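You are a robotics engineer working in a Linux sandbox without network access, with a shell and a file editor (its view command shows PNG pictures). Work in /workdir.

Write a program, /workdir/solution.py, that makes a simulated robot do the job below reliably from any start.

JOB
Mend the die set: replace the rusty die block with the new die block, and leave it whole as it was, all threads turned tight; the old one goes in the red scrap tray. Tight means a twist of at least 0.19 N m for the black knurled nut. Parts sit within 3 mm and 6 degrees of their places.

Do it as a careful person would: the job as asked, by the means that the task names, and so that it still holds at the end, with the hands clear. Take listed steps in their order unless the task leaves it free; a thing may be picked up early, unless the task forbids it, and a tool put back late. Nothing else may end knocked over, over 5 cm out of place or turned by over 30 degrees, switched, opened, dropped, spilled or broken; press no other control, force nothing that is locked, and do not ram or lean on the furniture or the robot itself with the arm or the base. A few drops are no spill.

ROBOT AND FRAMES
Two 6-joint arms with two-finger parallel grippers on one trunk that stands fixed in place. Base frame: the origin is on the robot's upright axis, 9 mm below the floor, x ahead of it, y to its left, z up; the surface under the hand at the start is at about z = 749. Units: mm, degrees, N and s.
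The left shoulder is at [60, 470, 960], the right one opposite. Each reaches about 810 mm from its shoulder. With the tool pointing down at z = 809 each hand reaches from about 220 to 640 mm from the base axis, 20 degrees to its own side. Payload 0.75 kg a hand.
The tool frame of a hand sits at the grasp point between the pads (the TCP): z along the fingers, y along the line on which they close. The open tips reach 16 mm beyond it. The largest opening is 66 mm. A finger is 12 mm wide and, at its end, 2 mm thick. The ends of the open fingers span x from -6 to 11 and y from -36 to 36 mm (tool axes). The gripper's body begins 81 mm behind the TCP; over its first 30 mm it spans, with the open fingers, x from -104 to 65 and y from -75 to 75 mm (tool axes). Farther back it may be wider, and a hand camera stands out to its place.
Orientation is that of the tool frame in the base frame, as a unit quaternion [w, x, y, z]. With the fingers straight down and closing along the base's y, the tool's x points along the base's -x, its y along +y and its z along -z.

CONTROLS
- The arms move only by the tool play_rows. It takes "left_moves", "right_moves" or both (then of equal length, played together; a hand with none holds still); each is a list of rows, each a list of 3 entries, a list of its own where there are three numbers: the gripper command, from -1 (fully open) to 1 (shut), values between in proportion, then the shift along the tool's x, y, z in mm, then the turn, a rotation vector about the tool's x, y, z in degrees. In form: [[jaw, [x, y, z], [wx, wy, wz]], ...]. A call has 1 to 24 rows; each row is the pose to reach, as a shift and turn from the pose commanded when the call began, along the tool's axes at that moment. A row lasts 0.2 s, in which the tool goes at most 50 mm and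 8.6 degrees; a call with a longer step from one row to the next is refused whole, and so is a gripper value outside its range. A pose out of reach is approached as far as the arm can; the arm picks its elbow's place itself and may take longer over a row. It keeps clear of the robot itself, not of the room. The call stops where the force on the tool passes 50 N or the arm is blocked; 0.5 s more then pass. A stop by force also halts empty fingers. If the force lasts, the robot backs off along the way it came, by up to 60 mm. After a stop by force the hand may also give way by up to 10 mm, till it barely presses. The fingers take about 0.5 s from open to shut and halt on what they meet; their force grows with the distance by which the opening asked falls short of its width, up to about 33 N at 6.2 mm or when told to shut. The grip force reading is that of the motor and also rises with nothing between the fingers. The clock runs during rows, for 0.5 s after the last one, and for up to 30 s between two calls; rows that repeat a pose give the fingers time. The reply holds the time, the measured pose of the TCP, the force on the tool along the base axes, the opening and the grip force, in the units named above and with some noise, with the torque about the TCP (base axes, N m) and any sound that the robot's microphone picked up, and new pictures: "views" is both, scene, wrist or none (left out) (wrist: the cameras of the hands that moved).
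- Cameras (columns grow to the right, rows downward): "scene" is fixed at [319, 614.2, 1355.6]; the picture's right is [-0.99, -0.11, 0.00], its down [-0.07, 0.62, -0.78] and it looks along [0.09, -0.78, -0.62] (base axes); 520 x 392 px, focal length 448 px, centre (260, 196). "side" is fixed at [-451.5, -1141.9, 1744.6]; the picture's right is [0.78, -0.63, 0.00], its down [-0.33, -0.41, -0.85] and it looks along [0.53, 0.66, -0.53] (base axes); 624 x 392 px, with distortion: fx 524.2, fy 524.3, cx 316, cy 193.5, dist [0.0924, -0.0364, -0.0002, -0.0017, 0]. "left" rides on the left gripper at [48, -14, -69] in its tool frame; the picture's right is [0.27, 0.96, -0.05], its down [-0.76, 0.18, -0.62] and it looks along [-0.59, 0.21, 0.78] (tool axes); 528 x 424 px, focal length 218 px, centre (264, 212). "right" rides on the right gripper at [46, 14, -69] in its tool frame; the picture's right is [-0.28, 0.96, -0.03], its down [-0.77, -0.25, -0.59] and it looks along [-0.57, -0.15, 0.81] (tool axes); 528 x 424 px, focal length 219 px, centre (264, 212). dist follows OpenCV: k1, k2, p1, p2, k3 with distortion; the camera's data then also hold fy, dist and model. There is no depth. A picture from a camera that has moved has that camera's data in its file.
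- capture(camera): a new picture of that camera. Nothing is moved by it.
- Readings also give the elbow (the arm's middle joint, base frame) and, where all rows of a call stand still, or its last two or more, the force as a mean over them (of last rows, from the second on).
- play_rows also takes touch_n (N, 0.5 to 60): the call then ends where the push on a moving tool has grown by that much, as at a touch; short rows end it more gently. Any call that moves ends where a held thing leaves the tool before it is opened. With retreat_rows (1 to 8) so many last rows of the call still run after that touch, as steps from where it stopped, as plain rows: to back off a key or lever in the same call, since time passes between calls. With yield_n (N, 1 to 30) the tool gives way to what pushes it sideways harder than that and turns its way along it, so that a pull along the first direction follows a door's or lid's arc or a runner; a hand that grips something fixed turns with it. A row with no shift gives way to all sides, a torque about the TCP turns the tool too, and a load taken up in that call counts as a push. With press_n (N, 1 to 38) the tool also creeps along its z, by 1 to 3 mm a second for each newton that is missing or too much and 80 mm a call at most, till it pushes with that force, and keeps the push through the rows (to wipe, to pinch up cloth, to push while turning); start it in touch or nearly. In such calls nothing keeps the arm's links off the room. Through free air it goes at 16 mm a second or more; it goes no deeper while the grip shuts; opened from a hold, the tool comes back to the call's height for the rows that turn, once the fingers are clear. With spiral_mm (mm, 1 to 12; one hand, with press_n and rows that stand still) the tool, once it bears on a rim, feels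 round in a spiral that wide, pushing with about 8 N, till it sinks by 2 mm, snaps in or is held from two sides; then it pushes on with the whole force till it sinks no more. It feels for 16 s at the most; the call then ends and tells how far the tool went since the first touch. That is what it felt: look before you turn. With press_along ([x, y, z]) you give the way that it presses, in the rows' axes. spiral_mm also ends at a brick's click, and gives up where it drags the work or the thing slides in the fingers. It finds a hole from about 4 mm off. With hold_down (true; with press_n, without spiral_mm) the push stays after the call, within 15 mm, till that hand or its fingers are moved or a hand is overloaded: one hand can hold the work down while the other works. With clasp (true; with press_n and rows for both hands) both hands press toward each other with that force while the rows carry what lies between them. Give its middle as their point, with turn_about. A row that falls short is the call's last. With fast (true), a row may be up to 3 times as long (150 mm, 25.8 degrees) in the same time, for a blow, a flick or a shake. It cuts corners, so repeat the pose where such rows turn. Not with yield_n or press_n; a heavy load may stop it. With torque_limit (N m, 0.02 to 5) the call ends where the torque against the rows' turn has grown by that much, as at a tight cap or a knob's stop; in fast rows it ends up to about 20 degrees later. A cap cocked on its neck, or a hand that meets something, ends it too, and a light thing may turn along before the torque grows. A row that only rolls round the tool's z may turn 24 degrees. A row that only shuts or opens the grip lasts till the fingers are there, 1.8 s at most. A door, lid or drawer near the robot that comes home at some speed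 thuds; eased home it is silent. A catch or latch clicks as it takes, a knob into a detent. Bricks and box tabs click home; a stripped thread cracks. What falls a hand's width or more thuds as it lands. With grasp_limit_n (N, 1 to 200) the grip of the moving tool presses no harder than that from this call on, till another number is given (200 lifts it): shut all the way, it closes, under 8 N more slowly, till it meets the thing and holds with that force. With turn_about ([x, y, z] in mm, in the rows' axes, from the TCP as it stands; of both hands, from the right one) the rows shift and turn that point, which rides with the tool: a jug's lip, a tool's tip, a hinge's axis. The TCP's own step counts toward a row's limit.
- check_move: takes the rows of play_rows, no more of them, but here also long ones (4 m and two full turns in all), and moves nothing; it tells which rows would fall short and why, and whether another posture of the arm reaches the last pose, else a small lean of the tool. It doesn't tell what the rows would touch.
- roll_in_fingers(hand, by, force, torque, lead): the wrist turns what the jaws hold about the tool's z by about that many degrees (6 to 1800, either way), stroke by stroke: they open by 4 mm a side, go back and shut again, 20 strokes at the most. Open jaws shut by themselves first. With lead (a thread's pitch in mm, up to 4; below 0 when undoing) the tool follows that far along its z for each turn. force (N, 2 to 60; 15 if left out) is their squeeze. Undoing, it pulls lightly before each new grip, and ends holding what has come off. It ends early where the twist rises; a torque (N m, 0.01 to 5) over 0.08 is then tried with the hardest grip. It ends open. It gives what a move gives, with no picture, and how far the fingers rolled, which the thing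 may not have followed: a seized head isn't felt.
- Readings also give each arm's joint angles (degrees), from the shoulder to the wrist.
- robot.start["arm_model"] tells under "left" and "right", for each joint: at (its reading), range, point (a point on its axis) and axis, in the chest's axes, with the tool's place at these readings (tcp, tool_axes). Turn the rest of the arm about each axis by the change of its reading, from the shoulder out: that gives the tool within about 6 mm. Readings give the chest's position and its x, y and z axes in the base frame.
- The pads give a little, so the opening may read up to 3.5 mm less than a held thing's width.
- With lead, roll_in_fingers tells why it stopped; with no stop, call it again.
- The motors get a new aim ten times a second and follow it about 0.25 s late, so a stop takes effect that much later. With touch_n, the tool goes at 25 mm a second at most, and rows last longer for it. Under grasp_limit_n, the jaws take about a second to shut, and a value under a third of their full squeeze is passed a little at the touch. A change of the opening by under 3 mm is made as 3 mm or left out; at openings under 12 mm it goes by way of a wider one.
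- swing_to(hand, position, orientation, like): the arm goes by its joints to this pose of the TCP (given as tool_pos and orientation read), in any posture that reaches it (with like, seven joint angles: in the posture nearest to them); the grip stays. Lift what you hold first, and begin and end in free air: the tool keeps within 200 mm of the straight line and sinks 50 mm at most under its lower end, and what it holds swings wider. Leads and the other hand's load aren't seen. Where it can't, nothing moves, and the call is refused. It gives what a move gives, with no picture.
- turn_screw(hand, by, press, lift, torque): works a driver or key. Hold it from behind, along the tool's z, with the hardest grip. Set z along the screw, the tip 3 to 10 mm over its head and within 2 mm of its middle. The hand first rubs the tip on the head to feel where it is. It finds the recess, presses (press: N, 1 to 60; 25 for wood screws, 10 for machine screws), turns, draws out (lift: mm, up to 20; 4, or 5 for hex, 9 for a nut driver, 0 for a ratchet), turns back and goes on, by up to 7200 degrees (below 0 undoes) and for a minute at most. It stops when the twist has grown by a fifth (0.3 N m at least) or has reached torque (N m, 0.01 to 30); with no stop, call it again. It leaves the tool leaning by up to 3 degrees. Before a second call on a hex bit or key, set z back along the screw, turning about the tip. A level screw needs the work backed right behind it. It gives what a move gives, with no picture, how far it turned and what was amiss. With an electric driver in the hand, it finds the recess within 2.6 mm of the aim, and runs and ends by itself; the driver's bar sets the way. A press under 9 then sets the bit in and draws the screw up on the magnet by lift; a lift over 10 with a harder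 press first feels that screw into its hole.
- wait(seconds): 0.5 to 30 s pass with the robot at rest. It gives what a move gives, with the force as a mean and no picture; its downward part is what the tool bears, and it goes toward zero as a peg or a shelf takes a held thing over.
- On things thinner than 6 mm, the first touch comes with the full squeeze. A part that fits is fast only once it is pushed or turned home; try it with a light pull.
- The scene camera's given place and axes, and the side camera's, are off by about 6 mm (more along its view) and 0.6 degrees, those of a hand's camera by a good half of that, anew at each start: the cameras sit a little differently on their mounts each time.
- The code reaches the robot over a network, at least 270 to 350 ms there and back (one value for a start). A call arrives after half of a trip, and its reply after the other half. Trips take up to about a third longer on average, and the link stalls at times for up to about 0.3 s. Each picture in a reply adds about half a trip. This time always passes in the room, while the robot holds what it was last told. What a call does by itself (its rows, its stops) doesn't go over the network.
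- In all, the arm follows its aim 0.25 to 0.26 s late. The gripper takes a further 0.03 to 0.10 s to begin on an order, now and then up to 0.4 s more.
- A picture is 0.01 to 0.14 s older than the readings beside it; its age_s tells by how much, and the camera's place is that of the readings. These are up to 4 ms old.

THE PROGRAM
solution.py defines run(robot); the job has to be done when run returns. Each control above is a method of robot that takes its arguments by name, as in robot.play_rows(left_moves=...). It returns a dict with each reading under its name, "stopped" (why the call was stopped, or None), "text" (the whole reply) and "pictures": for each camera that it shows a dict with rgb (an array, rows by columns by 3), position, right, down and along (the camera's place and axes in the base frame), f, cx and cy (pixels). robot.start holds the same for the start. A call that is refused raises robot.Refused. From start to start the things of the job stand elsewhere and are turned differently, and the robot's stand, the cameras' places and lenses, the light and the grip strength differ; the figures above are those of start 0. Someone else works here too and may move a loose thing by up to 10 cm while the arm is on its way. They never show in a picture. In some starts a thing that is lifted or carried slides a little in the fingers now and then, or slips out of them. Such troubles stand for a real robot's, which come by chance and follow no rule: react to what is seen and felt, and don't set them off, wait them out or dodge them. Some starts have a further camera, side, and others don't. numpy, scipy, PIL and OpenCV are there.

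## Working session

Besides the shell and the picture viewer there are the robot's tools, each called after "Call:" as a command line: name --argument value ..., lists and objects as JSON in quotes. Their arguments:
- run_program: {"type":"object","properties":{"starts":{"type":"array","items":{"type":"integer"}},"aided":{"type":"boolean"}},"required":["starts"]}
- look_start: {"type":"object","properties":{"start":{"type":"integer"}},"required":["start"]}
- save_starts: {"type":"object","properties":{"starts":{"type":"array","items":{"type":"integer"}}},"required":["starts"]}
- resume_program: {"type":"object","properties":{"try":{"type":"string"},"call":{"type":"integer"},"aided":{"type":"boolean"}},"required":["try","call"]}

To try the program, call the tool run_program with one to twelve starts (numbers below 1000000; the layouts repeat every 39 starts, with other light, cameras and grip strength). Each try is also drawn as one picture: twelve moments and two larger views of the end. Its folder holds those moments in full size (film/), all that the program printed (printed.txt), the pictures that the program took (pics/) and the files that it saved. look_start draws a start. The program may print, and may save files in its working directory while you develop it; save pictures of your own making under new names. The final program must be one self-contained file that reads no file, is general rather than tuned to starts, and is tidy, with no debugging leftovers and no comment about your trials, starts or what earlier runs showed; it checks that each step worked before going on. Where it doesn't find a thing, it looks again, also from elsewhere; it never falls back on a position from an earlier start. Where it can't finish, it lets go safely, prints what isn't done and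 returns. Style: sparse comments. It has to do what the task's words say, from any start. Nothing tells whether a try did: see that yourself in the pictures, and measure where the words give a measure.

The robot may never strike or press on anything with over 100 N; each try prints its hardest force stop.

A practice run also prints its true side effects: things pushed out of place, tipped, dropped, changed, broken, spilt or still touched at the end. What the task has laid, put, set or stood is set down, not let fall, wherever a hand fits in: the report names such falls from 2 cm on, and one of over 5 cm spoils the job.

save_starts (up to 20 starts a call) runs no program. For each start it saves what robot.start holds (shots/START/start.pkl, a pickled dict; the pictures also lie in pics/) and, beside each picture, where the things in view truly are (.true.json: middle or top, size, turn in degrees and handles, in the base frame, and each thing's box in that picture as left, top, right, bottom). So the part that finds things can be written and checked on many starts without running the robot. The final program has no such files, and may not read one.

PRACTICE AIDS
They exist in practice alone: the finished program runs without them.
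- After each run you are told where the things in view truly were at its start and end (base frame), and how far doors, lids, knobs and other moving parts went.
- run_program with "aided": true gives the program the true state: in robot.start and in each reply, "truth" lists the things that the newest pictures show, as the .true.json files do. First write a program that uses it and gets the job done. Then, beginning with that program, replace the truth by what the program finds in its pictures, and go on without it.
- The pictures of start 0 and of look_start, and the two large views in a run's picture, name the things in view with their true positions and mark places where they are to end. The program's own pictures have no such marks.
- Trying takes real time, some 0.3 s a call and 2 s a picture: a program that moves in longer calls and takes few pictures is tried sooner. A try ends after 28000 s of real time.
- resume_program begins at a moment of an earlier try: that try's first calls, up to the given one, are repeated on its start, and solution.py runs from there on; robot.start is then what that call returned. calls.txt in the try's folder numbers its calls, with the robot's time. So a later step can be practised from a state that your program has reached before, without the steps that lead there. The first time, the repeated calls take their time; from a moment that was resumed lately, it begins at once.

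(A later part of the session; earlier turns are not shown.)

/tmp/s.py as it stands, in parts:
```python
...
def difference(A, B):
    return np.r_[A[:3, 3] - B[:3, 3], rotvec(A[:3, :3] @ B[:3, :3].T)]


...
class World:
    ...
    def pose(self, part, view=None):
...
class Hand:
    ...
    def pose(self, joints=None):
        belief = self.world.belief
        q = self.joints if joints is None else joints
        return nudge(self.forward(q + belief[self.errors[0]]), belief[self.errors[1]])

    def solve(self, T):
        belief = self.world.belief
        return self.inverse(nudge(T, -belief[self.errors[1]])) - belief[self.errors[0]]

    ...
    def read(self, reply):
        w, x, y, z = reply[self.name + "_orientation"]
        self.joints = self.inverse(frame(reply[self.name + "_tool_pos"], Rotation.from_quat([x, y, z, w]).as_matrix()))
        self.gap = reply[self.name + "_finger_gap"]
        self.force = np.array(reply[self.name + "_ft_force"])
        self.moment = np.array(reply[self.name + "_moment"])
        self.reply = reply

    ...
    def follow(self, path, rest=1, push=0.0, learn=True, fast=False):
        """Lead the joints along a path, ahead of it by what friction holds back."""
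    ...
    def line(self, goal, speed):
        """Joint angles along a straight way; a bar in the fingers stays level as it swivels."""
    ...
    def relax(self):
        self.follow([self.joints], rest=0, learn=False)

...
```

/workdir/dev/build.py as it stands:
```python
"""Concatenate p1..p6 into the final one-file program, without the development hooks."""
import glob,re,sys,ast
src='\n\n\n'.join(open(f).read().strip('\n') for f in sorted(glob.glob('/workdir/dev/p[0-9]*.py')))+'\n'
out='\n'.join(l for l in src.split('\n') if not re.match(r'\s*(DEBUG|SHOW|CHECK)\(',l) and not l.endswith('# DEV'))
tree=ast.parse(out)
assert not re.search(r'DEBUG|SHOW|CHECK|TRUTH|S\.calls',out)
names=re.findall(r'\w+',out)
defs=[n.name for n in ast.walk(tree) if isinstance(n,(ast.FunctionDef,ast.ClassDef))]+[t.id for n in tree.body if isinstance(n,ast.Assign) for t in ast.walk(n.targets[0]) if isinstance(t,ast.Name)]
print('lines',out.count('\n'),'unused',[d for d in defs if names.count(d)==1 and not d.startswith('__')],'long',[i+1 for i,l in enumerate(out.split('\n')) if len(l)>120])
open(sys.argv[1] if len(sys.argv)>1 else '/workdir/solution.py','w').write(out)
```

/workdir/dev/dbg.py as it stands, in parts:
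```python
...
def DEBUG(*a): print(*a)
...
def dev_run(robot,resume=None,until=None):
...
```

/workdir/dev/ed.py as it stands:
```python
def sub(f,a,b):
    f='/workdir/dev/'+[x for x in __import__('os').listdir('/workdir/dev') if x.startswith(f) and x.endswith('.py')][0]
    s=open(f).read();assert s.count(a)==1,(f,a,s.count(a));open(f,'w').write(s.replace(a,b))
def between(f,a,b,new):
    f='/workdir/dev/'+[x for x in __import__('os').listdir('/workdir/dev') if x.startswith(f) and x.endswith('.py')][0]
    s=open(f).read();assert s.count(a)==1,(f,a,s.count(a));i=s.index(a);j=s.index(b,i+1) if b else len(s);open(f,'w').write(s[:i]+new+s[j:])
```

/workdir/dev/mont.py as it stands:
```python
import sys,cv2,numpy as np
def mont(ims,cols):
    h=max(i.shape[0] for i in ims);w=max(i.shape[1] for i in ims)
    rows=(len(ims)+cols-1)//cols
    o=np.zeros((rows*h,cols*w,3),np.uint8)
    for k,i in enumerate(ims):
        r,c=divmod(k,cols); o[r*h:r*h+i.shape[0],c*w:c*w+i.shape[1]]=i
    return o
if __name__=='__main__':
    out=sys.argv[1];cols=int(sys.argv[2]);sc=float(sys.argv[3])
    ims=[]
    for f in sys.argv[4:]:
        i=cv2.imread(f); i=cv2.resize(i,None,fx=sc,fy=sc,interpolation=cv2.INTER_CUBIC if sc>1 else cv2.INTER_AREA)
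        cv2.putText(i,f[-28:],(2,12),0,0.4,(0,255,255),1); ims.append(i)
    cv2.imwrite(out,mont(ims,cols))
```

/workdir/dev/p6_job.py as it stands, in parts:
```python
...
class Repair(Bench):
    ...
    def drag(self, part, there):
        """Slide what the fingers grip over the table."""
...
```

Call:
run_program --starts '[228,233,237,238,239,243]'

```text
start 228: the program ran to its end; ended at 1339 s after 810 calls; force stops 2, the hardest at 50 N; side effects: none; picture: runs/038_start228/film.png
truly, at the start (base frame, mm): die set sole middle [484.0, -61.0, 774.0], turned -56.0 degrees; new die block middle [427.0, -352.0, 766.0], turned 43.0 degrees; punch pin middle [422.0, 31.0, 772.0], turned -56.0 degrees; blue retainer middle [484.0, -61.0, 793.0], turned -56.0 degrees; black knurled nut middle [453.0, -15.0, 805.0], turned -56.0 degrees; black knurled nut middle [515.0, -107.0, 805.0], turned -56.0 degrees; rusty die block middle [484.0, -61.0, 764.0], turned -56.0 degrees; red scrap tray top [444.0, 241.0, 750.0], turned -74.0 degrees; red scrap tray middle [444.0, 241.0, 764.0], turned -74.0 degrees; spares board middle [494.0, -419.0, 756.0], turned -90.0 degrees; die set leaflet middle [720.0, -53.0, 878.0], turned -83.0 degrees
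truly, at the end (base frame, mm): die set sole middle [468.0, -66.0, 774.0], turned -66.0 degrees; new die block middle [468.0, -66.0, 764.0], turned -66.0 degrees; punch pin middle [468.0, -66.0, 772.0], turned -82.0 degrees; punch pin middle [513.0, -167.0, 772.0], turned -81.0 degrees; blue retainer middle [469.0, -67.0, 793.0], turned 114.0 degrees; black knurled nut middle [445.0, -16.0, 805.0], turned 127.0 degrees; black knurled nut middle [491.0, -117.0, 805.0], turned 112.0 degrees; rusty die block middle [445.0, 239.0, 757.0], turned 16.0 degrees; red scrap tray top [444.0, 241.0, 750.0], turned -74.0 degrees; spares board middle [494.0, -419.0, 756.0], turned -90.0 degrees; red scrap tray middle [444.0, 241.0, 764.0], turned -74.0 degrees

start 233: the program ran to its end; ended at 1014 s after 596 calls; force stops 0; side effects: none; picture: runs/038_start233/film.png
truly, at the start (base frame, mm): die set sole middle [403.0, -73.0, 773.0], turned -70.0 degrees; new die block middle [532.0, -400.0, 764.0], turned 167.0 degrees; punch pin middle [442.0, -179.0, 771.0], turned -70.0 degrees; blue retainer middle [403.0, -73.0, 792.0], turned -70.0 degrees; black knurled nut middle [383.0, -20.0, 804.0], turned -70.0 degrees; black knurled nut middle [423.0, -126.0, 805.0], turned -69.0 degrees; rusty die block middle [403.0, -73.0, 762.0], turned -70.0 degrees; red scrap tray top [649.0, 252.0, 748.0], turned -85.0 degrees; red scrap tray middle [649.0, 252.0, 762.0], turned -85.0 degrees
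truly, at the end (base frame, mm): die set sole middle [402.0, -74.0, 773.0], turned -70.0 degrees; new die block middle [402.0, -74.0, 762.0], turned -70.0 degrees; punch pin middle [440.0, -181.0, 771.0], turned -88.0 degrees; blue retainer middle [402.0, -74.0, 792.0], turned -70.0 degrees; black knurled nut middle [383.0, -21.0, 804.0], turned -171.0 degrees; black knurled nut middle [421.0, -127.0, 804.0], turned -47.0 degrees; rusty die block middle [650.0, 248.0, 755.0], turned 4.0 degrees; red scrap tray top [649.0, 252.0, 748.0], turned -85.0 degrees; spares board middle [463.0, -434.0, 754.0], turned -100.0 degrees

start 237: the program ran to its end; ended at 1020 s after 614 calls; force stops 0; side effects: none; picture: runs/038_start237/film.png
truly, at the start (base frame, mm): die set sole middle [436.0, -3.0, 776.0], turned -26.0 degrees; new die block middle [420.0, -288.0, 768.0], turned 165.0 degrees; punch pin middle [342.0, 43.0, 774.0], turned -26.0 degrees; blue retainer middle [436.0, -3.0, 793.0], turned -26.0 degrees; black knurled nut middle [389.0, 20.0, 805.0], turned -26.0 degrees; black knurled nut middle [482.0, -26.0, 805.0], turned 121.0 degrees; rusty die block middle [436.0, -3.0, 766.0], turned -26.0 degrees; red scrap tray top [477.0, 233.0, 753.0], turned -99.0 degrees; red scrap tray middle [477.0, 233.0, 766.0], turned -99.0 degrees; spares board middle [480.0, -342.0, 759.0], turned -78.0 degrees
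truly, at the end (base frame, mm): die set sole middle [435.0, -1.0, 776.0], turned -27.0 degrees; new die block middle [435.0, -1.0, 766.0], turned -26.0 degrees; punch pin middle [342.0, 45.0, 774.0], turned -20.0 degrees; punch pin middle [528.0, -47.0, 774.0], turned -23.0 degrees; blue retainer middle [435.0, -1.0, 793.0], turned -26.0 degrees; black knurled nut middle [388.0, 22.0, 805.0], turned -169.0 degrees; black knurled nut middle [481.0, -24.0, 805.0], turned 65.0 degrees; rusty die block middle [475.0, 230.0, 760.0], turned -10.0 degrees; red scrap tray top [477.0, 233.0, 753.0], turned -99.0 degrees; spares board middle [480.0, -342.0, 759.0], turned -78.0 degrees; red scrap tray middle [477.0, 233.0, 766.0], turned -99.0 degrees

start 238: the program ran to its end; ended at 1205 s after 693 calls; force stops 0; side effects: none; picture: runs/038_start238/film.png
truly, at the start (base frame, mm): die set sole middle [477.0, -70.0, 760.0], turned -34.0 degrees; new die block middle [372.0, -394.0, 750.0], turned 77.0 degrees; blue retainer middle [477.0, -70.0, 777.0], turned -34.0 degrees; black knurled nut middle [434.0, -40.0, 790.0], turned -77.0 degrees; black knurled nut middle [521.0, -99.0, 789.0], turned -34.0 degrees; rusty die block middle [477.0, -70.0, 749.0], turned -34.0 degrees; red scrap tray top [447.0, 167.0, 736.0], turned -96.0 degrees; red scrap tray middle [447.0, 167.0, 749.0], turned -96.0 degrees; spares board middle [476.0, -439.0, 742.0], turned -77.0 degrees; die set leaflet middle [733.0, -89.0, 865.0], turned -89.0 degrees
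truly, at the end (base frame, mm): die set sole middle [478.0, -69.0, 760.0], turned -34.0 degrees; new die block middle [478.0, -69.0, 749.0], turned -34.0 degrees; punch pin middle [478.0, -69.0, 757.0], turned -20.0 degrees; blue retainer middle [478.0, -69.0, 777.0], turned 146.0 degrees; black knurled nut middle [434.0, -40.0, 789.0], turned 4.0 degrees; black knurled nut middle [521.0, -99.0, 789.0], turned -19.0 degrees; rusty die block middle [447.0, 165.0, 743.0], turned -6.0 degrees; red scrap tray top [447.0, 167.0, 736.0], turned -96.0 degrees; spares board middle [476.0, -439.0, 742.0], turned -77.0 degrees; red scrap tray middle [447.0, 167.0, 749.0], turned -96.0 degrees

start 239: the program ran to its end; ended at 930 s after 551 calls; force stops 0; side effects: none; picture: runs/038_start239/film.png
truly, at the start (base frame, mm): die set sole middle [424.0, -141.0, 775.0], turned -43.0 degrees; new die block middle [379.0, -473.0, 766.0], turned -151.0 degrees; punch pin middle [424.0, -141.0, 773.0], turned -43.0 degrees; blue retainer middle [424.0, -141.0, 794.0], turned -43.0 degrees; black knurled nut middle [382.0, -103.0, 807.0], turned 119.0 degrees; black knurled nut middle [465.0, -180.0, 807.0], turned -43.0 degrees; rusty die block middle [424.0, -141.0, 764.0], turned -43.0 degrees; red scrap tray top [514.0, 181.0, 750.0], turned -85.0 degrees; spares board middle [452.0, -547.0, 757.0], turned -80.0 degrees; die set leaflet middle [724.0, -174.0, 878.0], turned -93.0 degrees; red scrap tray middle [514.0, 181.0, 764.0], turned -85.0 degrees
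truly, at the end (base frame, mm): die set sole middle [422.0, -143.0, 775.0], turned -43.0 degrees; new die block middle [422.0, -143.0, 764.0], turned -43.0 degrees; punch pin middle [422.0, -143.0, 773.0], turned -51.0 degrees; blue retainer middle [423.0, -143.0, 794.0], turned 137.0 degrees; black knurled nut middle [380.0, -105.0, 807.0], turned 41.0 degrees; black knurled nut middle [464.0, -182.0, 807.0], turned 174.0 degrees; rusty die block middle [513.0, 180.0, 758.0], turned 5.0 degrees; red scrap tray top [514.0, 181.0, 750.0], turned -85.0 degrees; spares board middle [452.0, -547.0, 757.0], turned -80.0 degrees; red scrap tray middle [514.0, 181.0, 764.0], turned -85.0 degrees

start 243: the program ran to its end; ended at 1073 s after 619 calls; force stops 0; side effects: none; picture: runs/038_start243/film.png
truly, at the start (base frame, mm): die set sole middle [406.0, -24.0, 768.0], turned -63.0 degrees; new die block middle [437.0, -383.0, 758.0], turned 61.0 degrees; punch pin middle [459.0, -128.0, 766.0], turned -63.0 degrees; blue retainer middle [406.0, -24.0, 788.0], turned -63.0 degrees; black knurled nut middle [379.0, 28.0, 801.0], turned -63.0 degrees; black knurled nut middle [433.0, -76.0, 801.0], turned -63.0 degrees; rusty die block middle [406.0, -24.0, 757.0], turned -63.0 degrees; red scrap tray top [489.0, 240.0, 742.0], turned -100.0 degrees; red scrap tray middle [489.0, 240.0, 757.0], turned -100.0 degrees
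truly, at the end (base frame, mm): die set sole middle [407.0, -28.0, 768.0], turned -72.0 degrees; new die block middle [407.0, -28.0, 757.0], turned -72.0 degrees; punch pin middle [407.0, -27.0, 766.0], turned -76.0 degrees; punch pin middle [444.0, -139.0, 766.0], turned -78.0 degrees; blue retainer middle [407.0, -27.0, 788.0], turned -72.0 degrees; black knurled nut middle [389.0, 28.0, 801.0], turned -159.0 degrees; black knurled nut middle [425.0, -83.0, 801.0], turned -149.0 degrees; rusty die block middle [489.0, 238.0, 750.0], turned -10.0 degrees; red scrap tray top [489.0, 240.0, 742.0], turned -100.0 degrees; spares board middle [504.0, -481.0, 749.0], turned -87.0 degrees; red scrap tray middle [489.0, 240.0, 757.0], turned -100.0 degrees
```

```bash
cd /workdir && python dev/summ.py 038 400; grep -B3 -A1 '!!' runs/038_start228/trace.txt | sed 's/sag \[[^]]*\]//' | cut -c1-250;  sed -n '/scrap_old_block done/,$p' runs/038_start228/log.txt | grep -v cand | cut -c1-120
```

```text
start228 [67, 152, 36, 46, 84, 60, 254, 29, 82] lines 10 on 2 snug ['1640', '1620']
      569:LOST nut; 569:FOUND nut [-51, 15, 0, 0, 0, -31]; 732:STOP; 732:STOP; 756:LOST die; 756:FOUND die set [18, 18, 0, 0, 0, 15]; 780:STOP; 793:STOP
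start233 [32, 135, 36, 38, 74, 25, 198, 40, 18] lines 8 on 2 snug ['1240', '1260']
      340:SITS retainer None 64 104 True ; 439:SITS nut None 40 67 True 
start237 [49, 141, 40, 41, 87, 22, 194, 25, 15] lines 8 on 2 snug ['1280', '1260']
start238 [34, 137, 40, 45, 83, 29, 268, 39, 18] lines 8 on 2 snug ['1820', '1800']
      636:FOUND die set [-10, -4, 0, 0, 0, 1]
start239 [21, 132, 33, 37, 68, 27, 190, 41, 2] lines 8 on 2 snug ['1300', '1300']
      417:SITS nut None 45 67 True ; 508:SITS nut None 48 67 True 
start243 [32, 135, 39, 43, 84, 29, 200, 39, 18] lines 8 on 2 snug ['1220', '1220', '1240']
      562:FOUND die set [-9, 3, 0, 0, 0, 1]
747 l n2 j-0.5 p [323.3 -77.8 803.2] q [-66.4  54.9  51.8   7.3  61.7 -43.1] q-c [ 0.    0.49 -0.13 -0.09  0.55  0.28]  g 49.5 0.1 F [-3.5, 10.3, -0.8] M [0.32, 0.18, 0.07] follow<aim<settle<take
748 l n3 j1.0 p [323.7 -77.4 803.2] q [-66.4  54.8  51.9   7.3  61.7 -43. ] q-c [ 0.05  0.43 -0.01 -0.09  0.47  0.32]  g 21.9 31.9 F [0.5, 0.4, 0.6] M [0.23, 0.15, -0.02] grip<take<slide_set<put_set_back
749 l n20 j1.0 p [355.3 -30.4 806.9] q [-57.5  46.3  68.3  -7.4  51.1   1.5] q-c [-9.    2.1   0.3  -1.94  0.9  -6.98]  g 26.4 31.8 F [-1.6, 0.8, -0.4] M [0.16, -0.28, 0.38] follow<<genexpr><drag<slide_set
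   !! stopped in row 20 (left hand): the arm was blocked; the commanded pose is now the measured one | []
750 l n21 j1.0 p [365.2 -20.8 805.3] q [-55.9  46.6  67.9  -8.2  52.5   6.1] q-c [-7.42 -0.02  0.78 -2.78  1.75 -2.43]  g 25.8 32.2 F [-37.8, 5.5, 7.8] M [0.45, 0.67, 0.85] follow<<genexpr><drag<slide_set
751 l n4 j1.0 p [365.1 -21.1 805.5] q [-55.8  46.6  67.9  -8.7  52.4   6.5] q-c [-12.31  -0.03   1.12  -3.28   2.27  -4.24]  g 26.1 32.1 F [1.4, -2.2, 5.1] M [0.13, -0.07, 0.28] follow<drag<slide_set<put_set_back
   !! stopped in row 3 (left hand): the arm was blocked; the commanded pose is now the measured one | []
752 l n1 j1.0 p [365.1 -21.  805.5] q [-55.8  46.6  67.9  -8.5  52.5   6.2] q-c [-0.04  0.46 -0.03  0.17  0.16 -0.29]  g 26.1 32.0 F [0.4, -0.9, 3.3] M [0.32, -0.03, 0.22] follow<relax<drag<slide_set
--
784 l n3 j1.0 p [471.1 -56.8 806.4] q [-48.8  57.1  51.8 -16.6  42.   23.8] q-c [ 0.12  0.43  0.12 -0.47 -0.05  0.39]  g 21.9 31.8 F [10.2, -11.5, 2.0] M [0.54, 0.0, 0.12] grip<take<slide_set<put_set_back
785 l n4 j1.0 p [471.  -58.3 805.3] q [-50.   57.4  50.9 -10.5  42.1  13.3] q-c [-1.05 -0.71  2.25 -1.08  0.67  3.03]  g 23.1 31.9 F [-33.2, 35.2, 6.1] M [-0.35, -0.05, -0.68] follow<<genexpr><drag<slide_set
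786 l n3 j1.0 p [472.5 -58.9 805.5] q [-50.   58.   49.7 -10.3  43.   12.8] q-c [-2.38 -0.17  2.84 -0.82  1.55  5.34]  g 23.1 31.8 F [5.5, -5.7, 1.9] M [-0.42, -0.08, -0.06] follow<drag<slide_set<put_set_back
   !! stopped in row 2 (left hand): the force on the tool passed its limit at 50 N (the readings are from after the stop); the commanded pose is now the measured one | []
787 l n1 j1.0 p [472.5 -58.9 805.5] q [-50.   58.   49.7 -10.3  43.   13. ] q-c [ 0.01  0.47 -0.04 -0.03  0.14  0.12]  g 23.1 32.0 F [6.3, -6.3, 1.2] M [-0.29, 0.01, -0.1] follow<relax<drag<slide_set
--
802 l n3 j1.0 p [472.3 -58.8 808.3] q [-49.1  57.7  50.1 -14.6  43.1  21.9] q-c [-0.06  0.35  0.05  0.06  0.07 -0.15]  g 21.9 31.9 F [-10.3, 11.9, 0.2] M [-0.12, -0.3, 0.09] grip<take<slide_set<put_set_back
803 l n3 j1.0 p [472.3 -60.2 807.4] q [-50.4  58.3  48.4  -8.2  44.2  11.1] q-c [-1.11 -0.32  1.12 -0.2   0.88  1.87]  g 23.1 31.7 F [-28.9, 30.2, 2.3] M [-0.25, 0.27, -0.74] follow<<genexpr><drag<slide_set
804 l n3 j1.0 p [472.4 -60.5 807.5] q [-50.4  58.4  48.1  -8.3  44.4  10.9] q-c [-2.6  -0.2   1.59 -0.3   1.53  3.32]  g 23.4 32.0 F [8.7, -9.0, 3.7] M [0.12, 0.32, -0.3] follow<drag<slide_set<put_set_back
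   !! stopped in row 3 (left hand): the force on the tool passed its limit at 50 N (the readings are from after the stop); the commanded pose is now the measured one | []
805 l n1 j1.0 p [472.4 -60.5 807.5] q [-50.4  58.4  48.1  -8.3  44.4  10.9] q-c [ 0.    0.45 -0.    0.    0.1   0.  ]  g 23.4 32.0 F [10.2, -12.3, 4.0] M [0.21, 0.37, -0.31] follow<relax<drag<slide_set
== scrap_old_block done: call 728 t 1204 k 1.029
slide [ 79.23  66.34   0.11   0.15  -0.09 -28.08] {0: np.float64(103.33814149460954), -92: np.float64(147.72440500926442
   f732 die:182/182(x30/30) new:11/11(x10/10) retainer:50/97(x10/20) nut:61/67 nut:54/67 
take retainer [ 0.35  0.3   0.66  0.32 -0.03 -0.05] 21.9
STOP 749 stopped in row 20 (left hand): the arm was blocked; the commanded pose is now the measured [-1.6  0.8 -0.4] [ 0
STOP 751 stopped in row 3 (left hand): the arm was blocked; the commanded pose is now the measured  [ 1.4 -2.2  5.1] [ 0
slid [ 5.    0.   -0.34  0.   -0.    2.24] [-70.37 -42.71  -0.21  -0.43   3.98  -4.19] [ 1.4 -2.2  5.1] 26.1
   f756 die:46/192(x4/26) retainer:9/101(x6/20) nut:20/67 nut:1/67 
   f756 die:91/191(x19/21) retainer:31/102(x16/20) nut:54/67 nut:21/67 
LOST die set
FOUND die set [18.   18.47 -0.04 -0.04  0.01 14.55] []
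slide [ 62.08  27.78   0.     0.04  -0.01 -10.47] {0: np.float64(68.0117351964578), -92: np.float64(84.37728460838021), 
   f763 die:203/203(x37/37) retainer:65/102(x20/20) nut:44/67 nut:63/67 
take retainer [ 0.14  0.89 -2.41  0.42 -0.33 -0.04] 21.9
slid [ 2.53  0.   -0.65  0.   -0.   -0.05] [-3.08  1.7  -0.11  0.29  1.66 -1.97] [-35.   25.4  -0.6] 23.4
   f777 die:75/191(x29/37) retainer:27/106(x16/20) nut:48/67 nut:16/67 
   f777 die:155/158(x37/37) new:19/20(x0/0) retainer:75/107(x20/20) nut:48/67 nut:66/67 
slide [17.77  4.07 -0.02  0.03 -0.    9.23] {0: np.float64(18.22727464047662), -92: np.float64(5.655669311174939), 92: n
   f780 die:119/119(x13/13) new:11/13(x0/0) retainer:45/66(x9/10) nut:42/42 nut:59/67 
take retainer [ 0.24  0.14  0.17 -0.75  0.04 -0.23] 21.9
STOP 786 stopped in row 2 (left hand): the force on the tool passed its limit at 50 N (the readings [ 5.5 -5.7  1.9] [-0
slid [ 1.15  0.   -1.79  0.   -0.   -2.8 ] [-14.67  -5.68  -0.15   1.1    0.36  -3.01] [ 5.5 -5.7  1.9] 23.1
   f791 die:112/112(x9/9) new:39/39(x0/0) retainer:57/70(x8/10) nut:46/46 nut:63/67 
slide [15.89  4.4   0.01  0.07  0.06  8.77] {0: np.float64(16.482038664089515), -92: np.float64(4.302410404495728), 92: 
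   f793 die:120/122(x13/13) new:11/11(x0/0) retainer:47/65(x9/10) nut:41/42 nut:62/67 
take retainer [ 0.32 -1.1   2.26  0.01 -0.38 -0.08] 21.9
STOP 804 stopped in row 3 (left hand): the force on the tool passed its limit at 50 N (the readings [ 8.7 -9.   3.7] [ 0
slid [ 1.24  0.   -0.74  0.   -0.   -1.67] [-14.67  -5.93  -0.03   1.2    0.33  -2.53] [ 8.7 -9.   3.7] 23.4
   f809 die:110/110(x8/8) new:38/38(x0/0) retainer:61/72(x10/10) nut:34/34 nut:58/67 
== put_set_back done: call 810 t 1339 k 1.029
```

```bash
cd /workdir && python dev/mont.py /tmp/m.png 3 0.42 runs/038_start228/f{732,756,777,791,809,028}.jpg; sed -n '1,/survey done/p' runs/038_start228/log.txt | grep "^slid" | cut -c1-120; grep drag runs/038_start228/trace.txt | sed 's/sag \[[^]]*\]//' | cut -c1-200 | head -7; grep -h "^slid \[" runs/03[1358]*/log.txt | awk -F'[][]' '{split($4,a," "); m=sqrt(a[1]^2+a[2]^2); if (m>5) printf "%.0f/%s ", m,$7; n++} END{print n}'
```

```text
slide [-85.5  -66.05  -0.     0.01  -0.    23.3 ] {0: np.float64(108.04138446077732), -92: np.float64(144.97876495430438
slid [-2.56  0.   -0.7  -0.   -0.    1.56] [ 0.49  0.37 -2.79  0.59 -0.69  1.13] [-1.9 30.  -5.2] 24.0
slide [-10.28 -15.93  -0.    -0.01  -0.02 -10.58] {0: np.float64(18.958559845820364), -92: np.float64(2.4816265033023925
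slid [ 0.25 -0.    0.32  0.    0.    2.55] [ 6.14  1.01  1.06  0.39 -1.28  0.93] [ 20.9  15.  -10.1] 22.5
slide [-7.62 -1.97  0.05 -0.02 -0.06 -4.2 ] {0: np.float64(7.873948438878939), -92: np.float64(5.599486460093309), 92: n
slid [ 0.29 -0.    0.8   0.    0.    2.2 ] [ 5.43 -0.32  1.82  0.5  -1.31  0.09] [ 20.2  13.5 -11.8] 22.5
slide [-7.25 -1.18  0.11 -0.02 -0.04 -3.62] {0: np.float64(7.349067883813503), -92: np.float64(5.6515830275562555), 92: 
33 l n20 j1.0 p [347.4 -51.6 803.1] q [-63.4  51.8  58.    8.   58.8 -39.6] q-c [ 2.67  0.25  0.82  1.3   0.51 -1.37]  g 21.9 31.9 F [-2.8, 31.4, 0.6] M [-0.15, 0.01, 0.46] follow<<genexpr><drag<slide
34 l n3 j1.0 p [322.6 -70.  802.9] q [-66.3  52.5  56.7   7.9  58.6 -39.9] q-c [ 2.34  0.96  0.25  1.38  0.87 -3.61]  g 24.0 32.2 F [-1.9, 30.0, -5.2] M [-0.18, -0.18, 0.83] follow<drag<slide_set<surv
35 l n1 j1.0 p [323.1 -69.3 802.6] q [-66.2  52.6  56.6   7.9  58.9 -40.5] q-c [ 0.06  0.53 -0.12  0.02  0.34 -0.55]  g 24.0 31.4 F [-1.9, 4.1, 0.4] M [-0.15, -0.11, 0.09] follow<relax<drag<slide_set
48 r n4 j1.0 p [ 412.2 -130.8  799.9] q [45.2 39.6 81.3 -3.6 60.8 76.9] q-c [-0.19  2.37 -0.71 -0.64 -0.8  -2.81]  g 22.2 32.2 F [22.5, 18.0, -8.2] M [-0.08, 0.31, 0.55] follow<<genexpr><drag<slide_se
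49 r n3 j1.0 p [ 411.8 -130.8  799.9] q [45.3 39.6 81.3 -3.8 60.9 78.8] q-c [-0.48  2.38 -1.04 -0.82 -0.92 -3.53]  g 22.5 31.3 F [20.9, 15.0, -10.1] M [0.39, -0.2, 0.79] follow<drag<slide_set<survey
50 r n1 j1.0 p [ 411.9 -130.6  800.1] q [45.3 39.6 81.2 -3.8 60.9 78.8] q-c [ 0.01  0.47 -0.08  0.    0.16  0.  ]  g 22.5 32.2 F [2.1, 0.7, -2.1] M [-0.3, 0.35, 0.05] follow<relax<drag<slide_set
59 r n3 j1.0 p [ 412.2 -130.7  797. ] q [45.1 39.8 81.5 -3.4 60.2 76.4] q-c [-0.35  2.79 -1.09 -0.4  -0.31 -2.42]  g 22.2 32.3 F [21.3, 17.6, -13.1] M [0.05, 0.11, 0.62] follow<<genexpr><drag<slide_se
5/ 23.2 6/ 21.2 6/ 21.6 6/ 21.6 7/ 19.8 5/ 22.6 9/ 22.3 10/ 22.1 7/ 22.1 6/ 22.5 5/ 22.5 82/ 26.1 16/ 23.1 16/ 23.4 8/ 20.3 121[ WARN:0@0.033] global loadsave.cpp:275 findDecoder imread_('runs/038_start228/f028.jpg'): can't open/read file: check file path/integrity
Traceback (most recent call last):
  File "/workdir/dev/mont.py", line 13, in <module>
    i=cv2.imread(f); i=cv2.resize(i,None,fx=sc,fy=sc,interpolation=cv2.INTER_CUBIC if sc>1 else cv2.INTER_AREA)
                       ~~~~~~~~~~^^^^^^^^^^^^^^^^^^^^^^^^^^^^^^^^^^^^^^^^^^^^^^^^^^^^^^^^^^^^^^^^^^^^^^^^^^^^^^
cv2.error: OpenCV(4.12.0) /io/opencv/modules/imgproc/src/resize.cpp:4208: error: (-215:Assertion failed) !ssize.empty() in function 'resize'
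```

View /tmp/m.png

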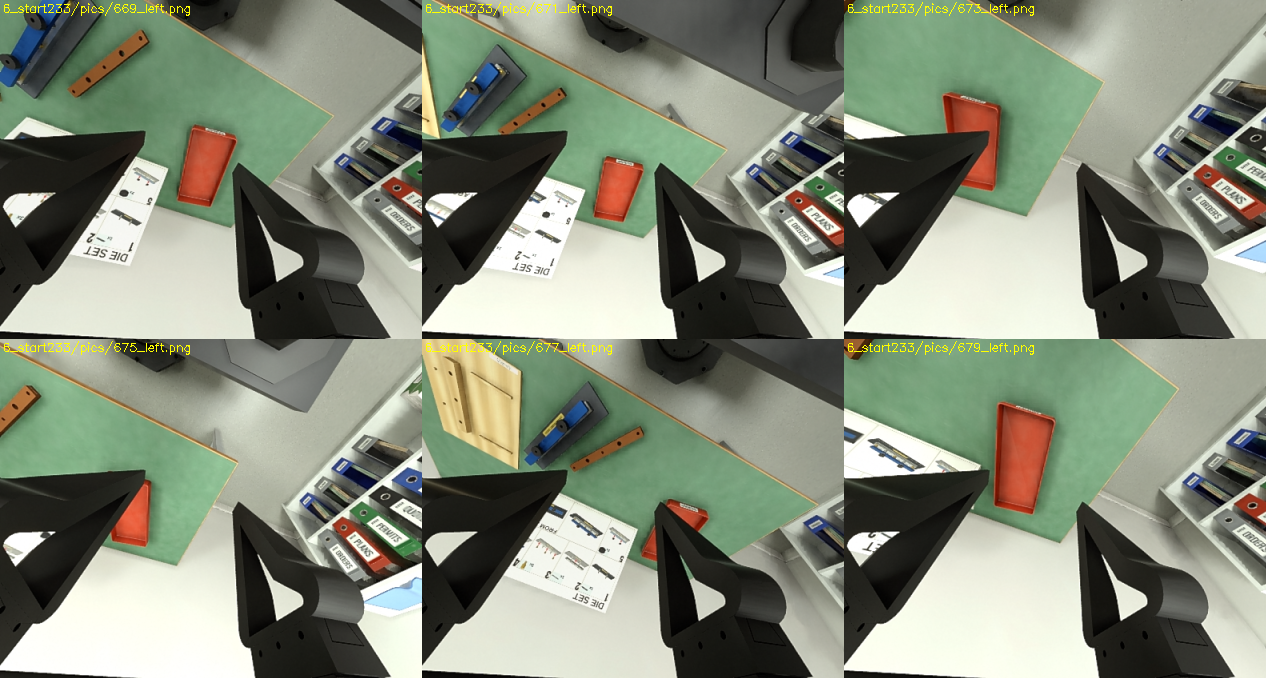

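```bash
cd /workdir && python dev/mont.py /tmp/m2.png 2 0.45 runs/038_start228/f{732,756,777,809}.jpg
```

```text
(no output)
```

View /tmp/m2.png

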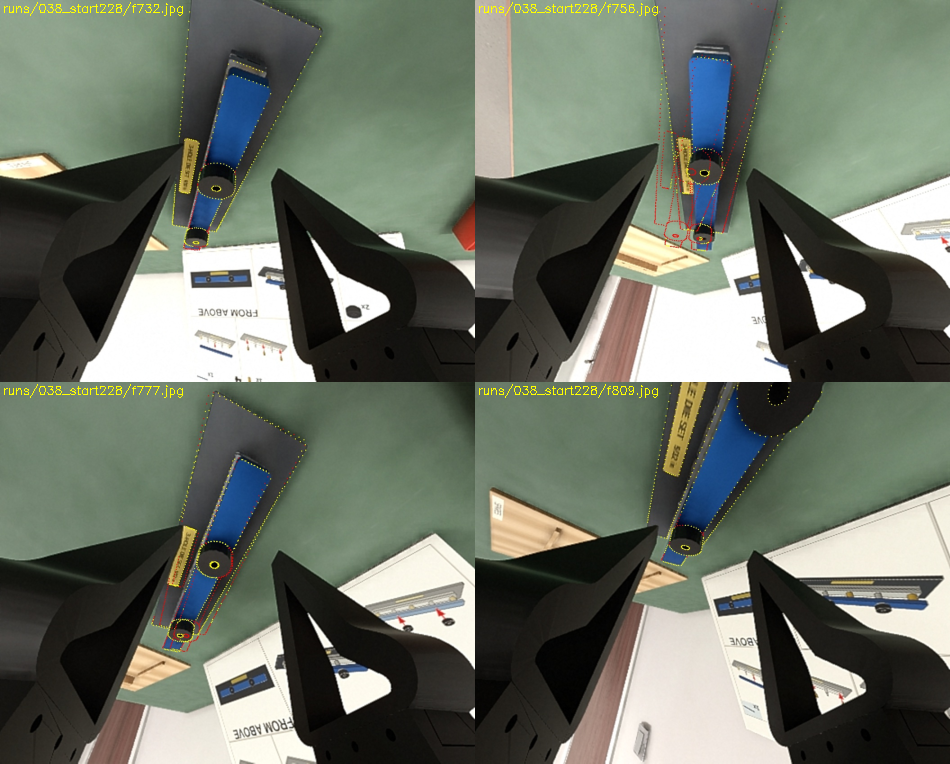

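```bash
cd /workdir/dev && cat > /tmp/e.py <<'E'
from ed import *
between('p6','    def drag(','        hand.relax()\n        moved','''    def drag(self, part, there):
        """Slide what the fingers grip over the table, bearing more of the die set's weight if it sticks."""
        hand, world = self.hand, self.world
        held = inv(hand.pose()) @ world.pose(part)
        goal = there @ inv(held)
        for speed, pull in ((40, 1.0), (25, 2.1), (15, 2.8)):
            easing = -SHOULDER * pull * (part is self.sole)
            if hand.follow(hand.line(goal, speed), push=easing, learn=False) and norm(hand.force[:2]) < 36:
                lag = np.clip((hand.solve(goal) - hand.joints) * [1, 0, 1, 0, 0, 1], -5, 5)
                hand.follow([hand.solve(goal)], rest=2, push=easing + lag, learn=False)
                DEBUG("slid", lag, difference(hand.pose(), goal), hand.force, hand.gap)
                break
''')
E
PYTHONPATH=. python /tmp/e.py; cd ..; cat > solution.py <<'E'
import sys; sys.path.insert(0,'/workdir/dev')
def run(robot):
    import dbg; dbg.dev_run(robot,('038_start228','scrap_old_block'))
E
```

```text
(no output)
```

Call:
resume_program --try "038_start228" --call 728

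```text
start 228: the program ran to its end; ended at 1282 s after 50 calls; force stops 0; side effects: none; picture: runs/039_start228/film.png
truly, at the start (base frame, mm): die set sole middle [484.0, -61.0, 774.0], turned -56.0 degrees; new die block middle [427.0, -352.0, 766.0], turned 43.0 degrees; punch pin middle [422.0, 31.0, 772.0], turned -56.0 degrees; blue retainer middle [484.0, -61.0, 793.0], turned -56.0 degrees; black knurled nut middle [453.0, -15.0, 805.0], turned -56.0 degrees; black knurled nut middle [515.0, -107.0, 805.0], turned -56.0 degrees; rusty die block middle [484.0, -61.0, 764.0], turned -56.0 degrees; red scrap tray top [444.0, 241.0, 750.0], turned -74.0 degrees; red scrap tray middle [444.0, 241.0, 764.0], turned -74.0 degrees; spares board middle [494.0, -419.0, 756.0], turned -90.0 degrees; die set leaflet middle [720.0, -53.0, 878.0], turned -83.0 degrees
truly, at the end (base frame, mm): die set sole middle [481.0, -63.0, 774.0], turned -61.0 degrees; new die block middle [480.0, -63.0, 764.0], turned -61.0 degrees; punch pin middle [480.0, -63.0, 772.0], turned -76.0 degrees; punch pin middle [535.0, -160.0, 772.0], turned -75.0 degrees; blue retainer middle [481.0, -64.0, 793.0], turned 119.0 degrees; black knurled nut middle [453.0, -15.0, 805.0], turned 132.0 degrees; black knurled nut middle [508.0, -112.0, 805.0], turned 117.0 degrees; rusty die block middle [445.0, 239.0, 757.0], turned 16.0 degrees; red scrap tray top [444.0, 241.0, 750.0], turned -74.0 degrees; spares board middle [494.0, -419.0, 756.0], turned -90.0 degrees; red scrap tray middle [444.0, 241.0, 764.0], turned -74.0 degrees
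```

```bash
cd /workdir && grep "^slid\|STOP" runs/039_start228/log.txt | cut -c1-110; grep drag runs/039_start228/trace.txt | sed 's/sag \[[^]]*\]//' | cut -c1-190
```

```text
slide [ 79.23  66.34   0.11   0.15  -0.09 -28.08] {0: np.float64(103.33814149460954), -92: np.float64(147.7244
slid [ 3.03  0.    0.15  0.   -0.    0.01] [-31.43 -18.1   -0.38  -0.34   2.66  -2.1 ] [-15.9 -17.1  10.2] 22.
slide [35.91 16.12 -0.    0.11  0.02  0.42] {0: np.float64(39.36494459284983), -92: np.float64(38.691359060784
slid [ 0.67  0.   -1.05  0.   -0.   -2.51] [-2.3   0.46  3.08  0.01  0.26 -0.64] [-26.9  27.9  -8. ] 24.0
slide [16.91  4.3   0.01  0.08  0.02  9.04] {0: np.float64(17.446342334129163), -92: np.float64(4.980183681766
slid [ 1.22  0.   -1.01  0.   -0.   -2.42] [-1.72 -1.65  1.   -0.57  1.16  1.56] [-24.   19.   -8.5] 23.1
slide [4.14 1.87 0.   0.05 0.01 3.74] {0: np.float64(4.537684901975194), -92: np.float64(1.6069198874836919), 
738 l n20 j1.0 p [403.5   2.8 805.3] q [-51.6  47.   67.2  -7.4  52.8   8.1] q-c [-3.15  2.61 -0.57 -2.01  2.39 -0.21]  g 22.2 31.7 F [-3.9, -12.6, 0.2] M [0.27, 0.12, -0.08] follow<drag<sli
739 l n3 j1.0 p [404.4   3.2 805.1] q [-51.4  46.8  67.6  -7.9  52.1   8.4] q-c [-5.97  0.03 -0.25 -2.54  1.74  0.25]  g 22.2 32.4 F [-15.9, -17.1, 10.2] M [0.6, 0.22, -0.09] follow<drag<sli
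740 l n2 j1.0 p [403.8   3.3 805.7] q [-51.4  46.8  67.3  -8.1  52.7   8.5] q-c [ 0.01  0.51 -0.28 -0.13  0.66  0.13]  g 22.2 32.0 F [-14.4, 18.8, 0.6] M [-0.31, -0.59, 0.17] follow<relax<dr
752 l n6 j1.0 p [410.5   8.2 805.3] q [-51.1  54.3  51.7  -5.2  70.4   7.9] q-c [-2.2  -0.51  1.88 -1.53  0.96  1.06]  g 21.9 31.6 F [-36.3, 31.0, 0.9] M [-0.36, -0.33, -0.21] follow<drag<sl
753 l n7 j1.0 p [426.7  16.3 806.3] q [-49.7  54.4  51.2  -4.3  69.9   9.3] q-c [-0.76  0.72  1.42 -0.62  0.91  2.65]  g 22.8 31.8 F [-22.1, 21.8, -4.9] M [0.19, 0.57, -0.69] follow<drag<sli
754 l n3 j1.0 p [434.7  18.4 808.5] q [-49.1  54.5  50.7  -4.   69.6   7.4] q-c [-0.82  0.77  1.97 -0.27  0.57  3.3 ]  g 24.0 31.5 F [-26.9, 27.9, -8.0] M [-0.12, 0.27, -0.83] follow<drag<sl
755 l n1 j1.0 p [434.6  18.5 807.5] q [-49.   54.7  50.6  -4.   69.6   8.1] q-c [ 0.02  0.61 -0.12 -0.08  0.19  0.71]  g 23.7 32.6 F [1.9, -1.9, -5.9] M [0.04, 0.21, -0.18] follow<relax<drag
770 l n4 j1.0 p [471.7 -57.9 802.7] q [-50.2  58.5  48.7  -8.8  44.3  12. ] q-c [-1.12 -0.49  1.63 -0.49  0.45  2.85]  g 23.1 31.9 F [-29.5, 29.7, 3.8] M [-0.47, -0.03, -0.74] follow<drag<sl
771 l n5 j1.0 p [471.5 -57.9 802.8] q [-50.3  58.6  48.5  -8.6  44.6  11.8] q-c [-1.31  0.68  1.41 -0.31  1.34  2.62]  g 23.1 31.6 F [-19.2, 16.6, -2.3] M [0.14, 0.28, -0.77] follow<drag<sli
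772 l n3 j1.0 p [485.2 -54.4 804.2] q [-49.2  59.4  47.   -8.7  44.2   7.5] q-c [-1.43  1.48  0.91 -0.44  0.98  0.74]  g 23.1 31.7 F [-24.0, 19.0, -8.5] M [0.09, 0.34, -0.35] follow<drag<sli
773 l n1 j1.0 p [483.5 -54.9 803.3] q [-49.3  59.3  47.3  -9.   44.1   8.8] q-c [-0.09  0.39  0.28 -0.25 -0.02  1.29]  g 22.8 32.4 F [-6.1, 6.4, -2.5] M [-0.18, 0.24, -0.48] follow<relax<dra
```

```bash
cd /workdir && python dev/build.py && wc -l solution.py && python -c "import ast;ast.parse(open('solution.py').read())" && grep -nE "open\(|pickle|truth|DEBUG|DEV|np\.load|imwrite|imread" solution.py | head -20; head -40 solution.py
```

```text
lines 1850 unused ['run'] long []
1850 solution.py
"""Replace the rusty die block of a die set, guided by the wrist cameras."""
from collections import Counter
from contextlib import suppress

import cv2
import numpy as np
from numpy.linalg import inv, norm
from scipy.spatial.transform import Rotation

UP = np.array([0.0, 0.0, 1.0])
CROSS_EDGE = 4  # edges along a part's length have lower numbers


# ---------------------------------------------------------------- geometry

def rot(vector):
    return cv2.Rodrigues(np.radians(np.asarray(vector, float)))[0]


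def rot_y(angle):
    return rot([0, angle, 0])


def rot_z(angle):
    return rot([0, 0, angle])


def rotvec(R):
    return Rotation.from_matrix(R[:3, :3]).as_rotvec(degrees=True)


def frame(p=(0, 0, 0), R=None):
    T = np.eye(4)
    T[:3, 3] = p
    if R is not None:
        T[:3, :3] = R[:3, :3]
    return T


def nudge(T, d):
```

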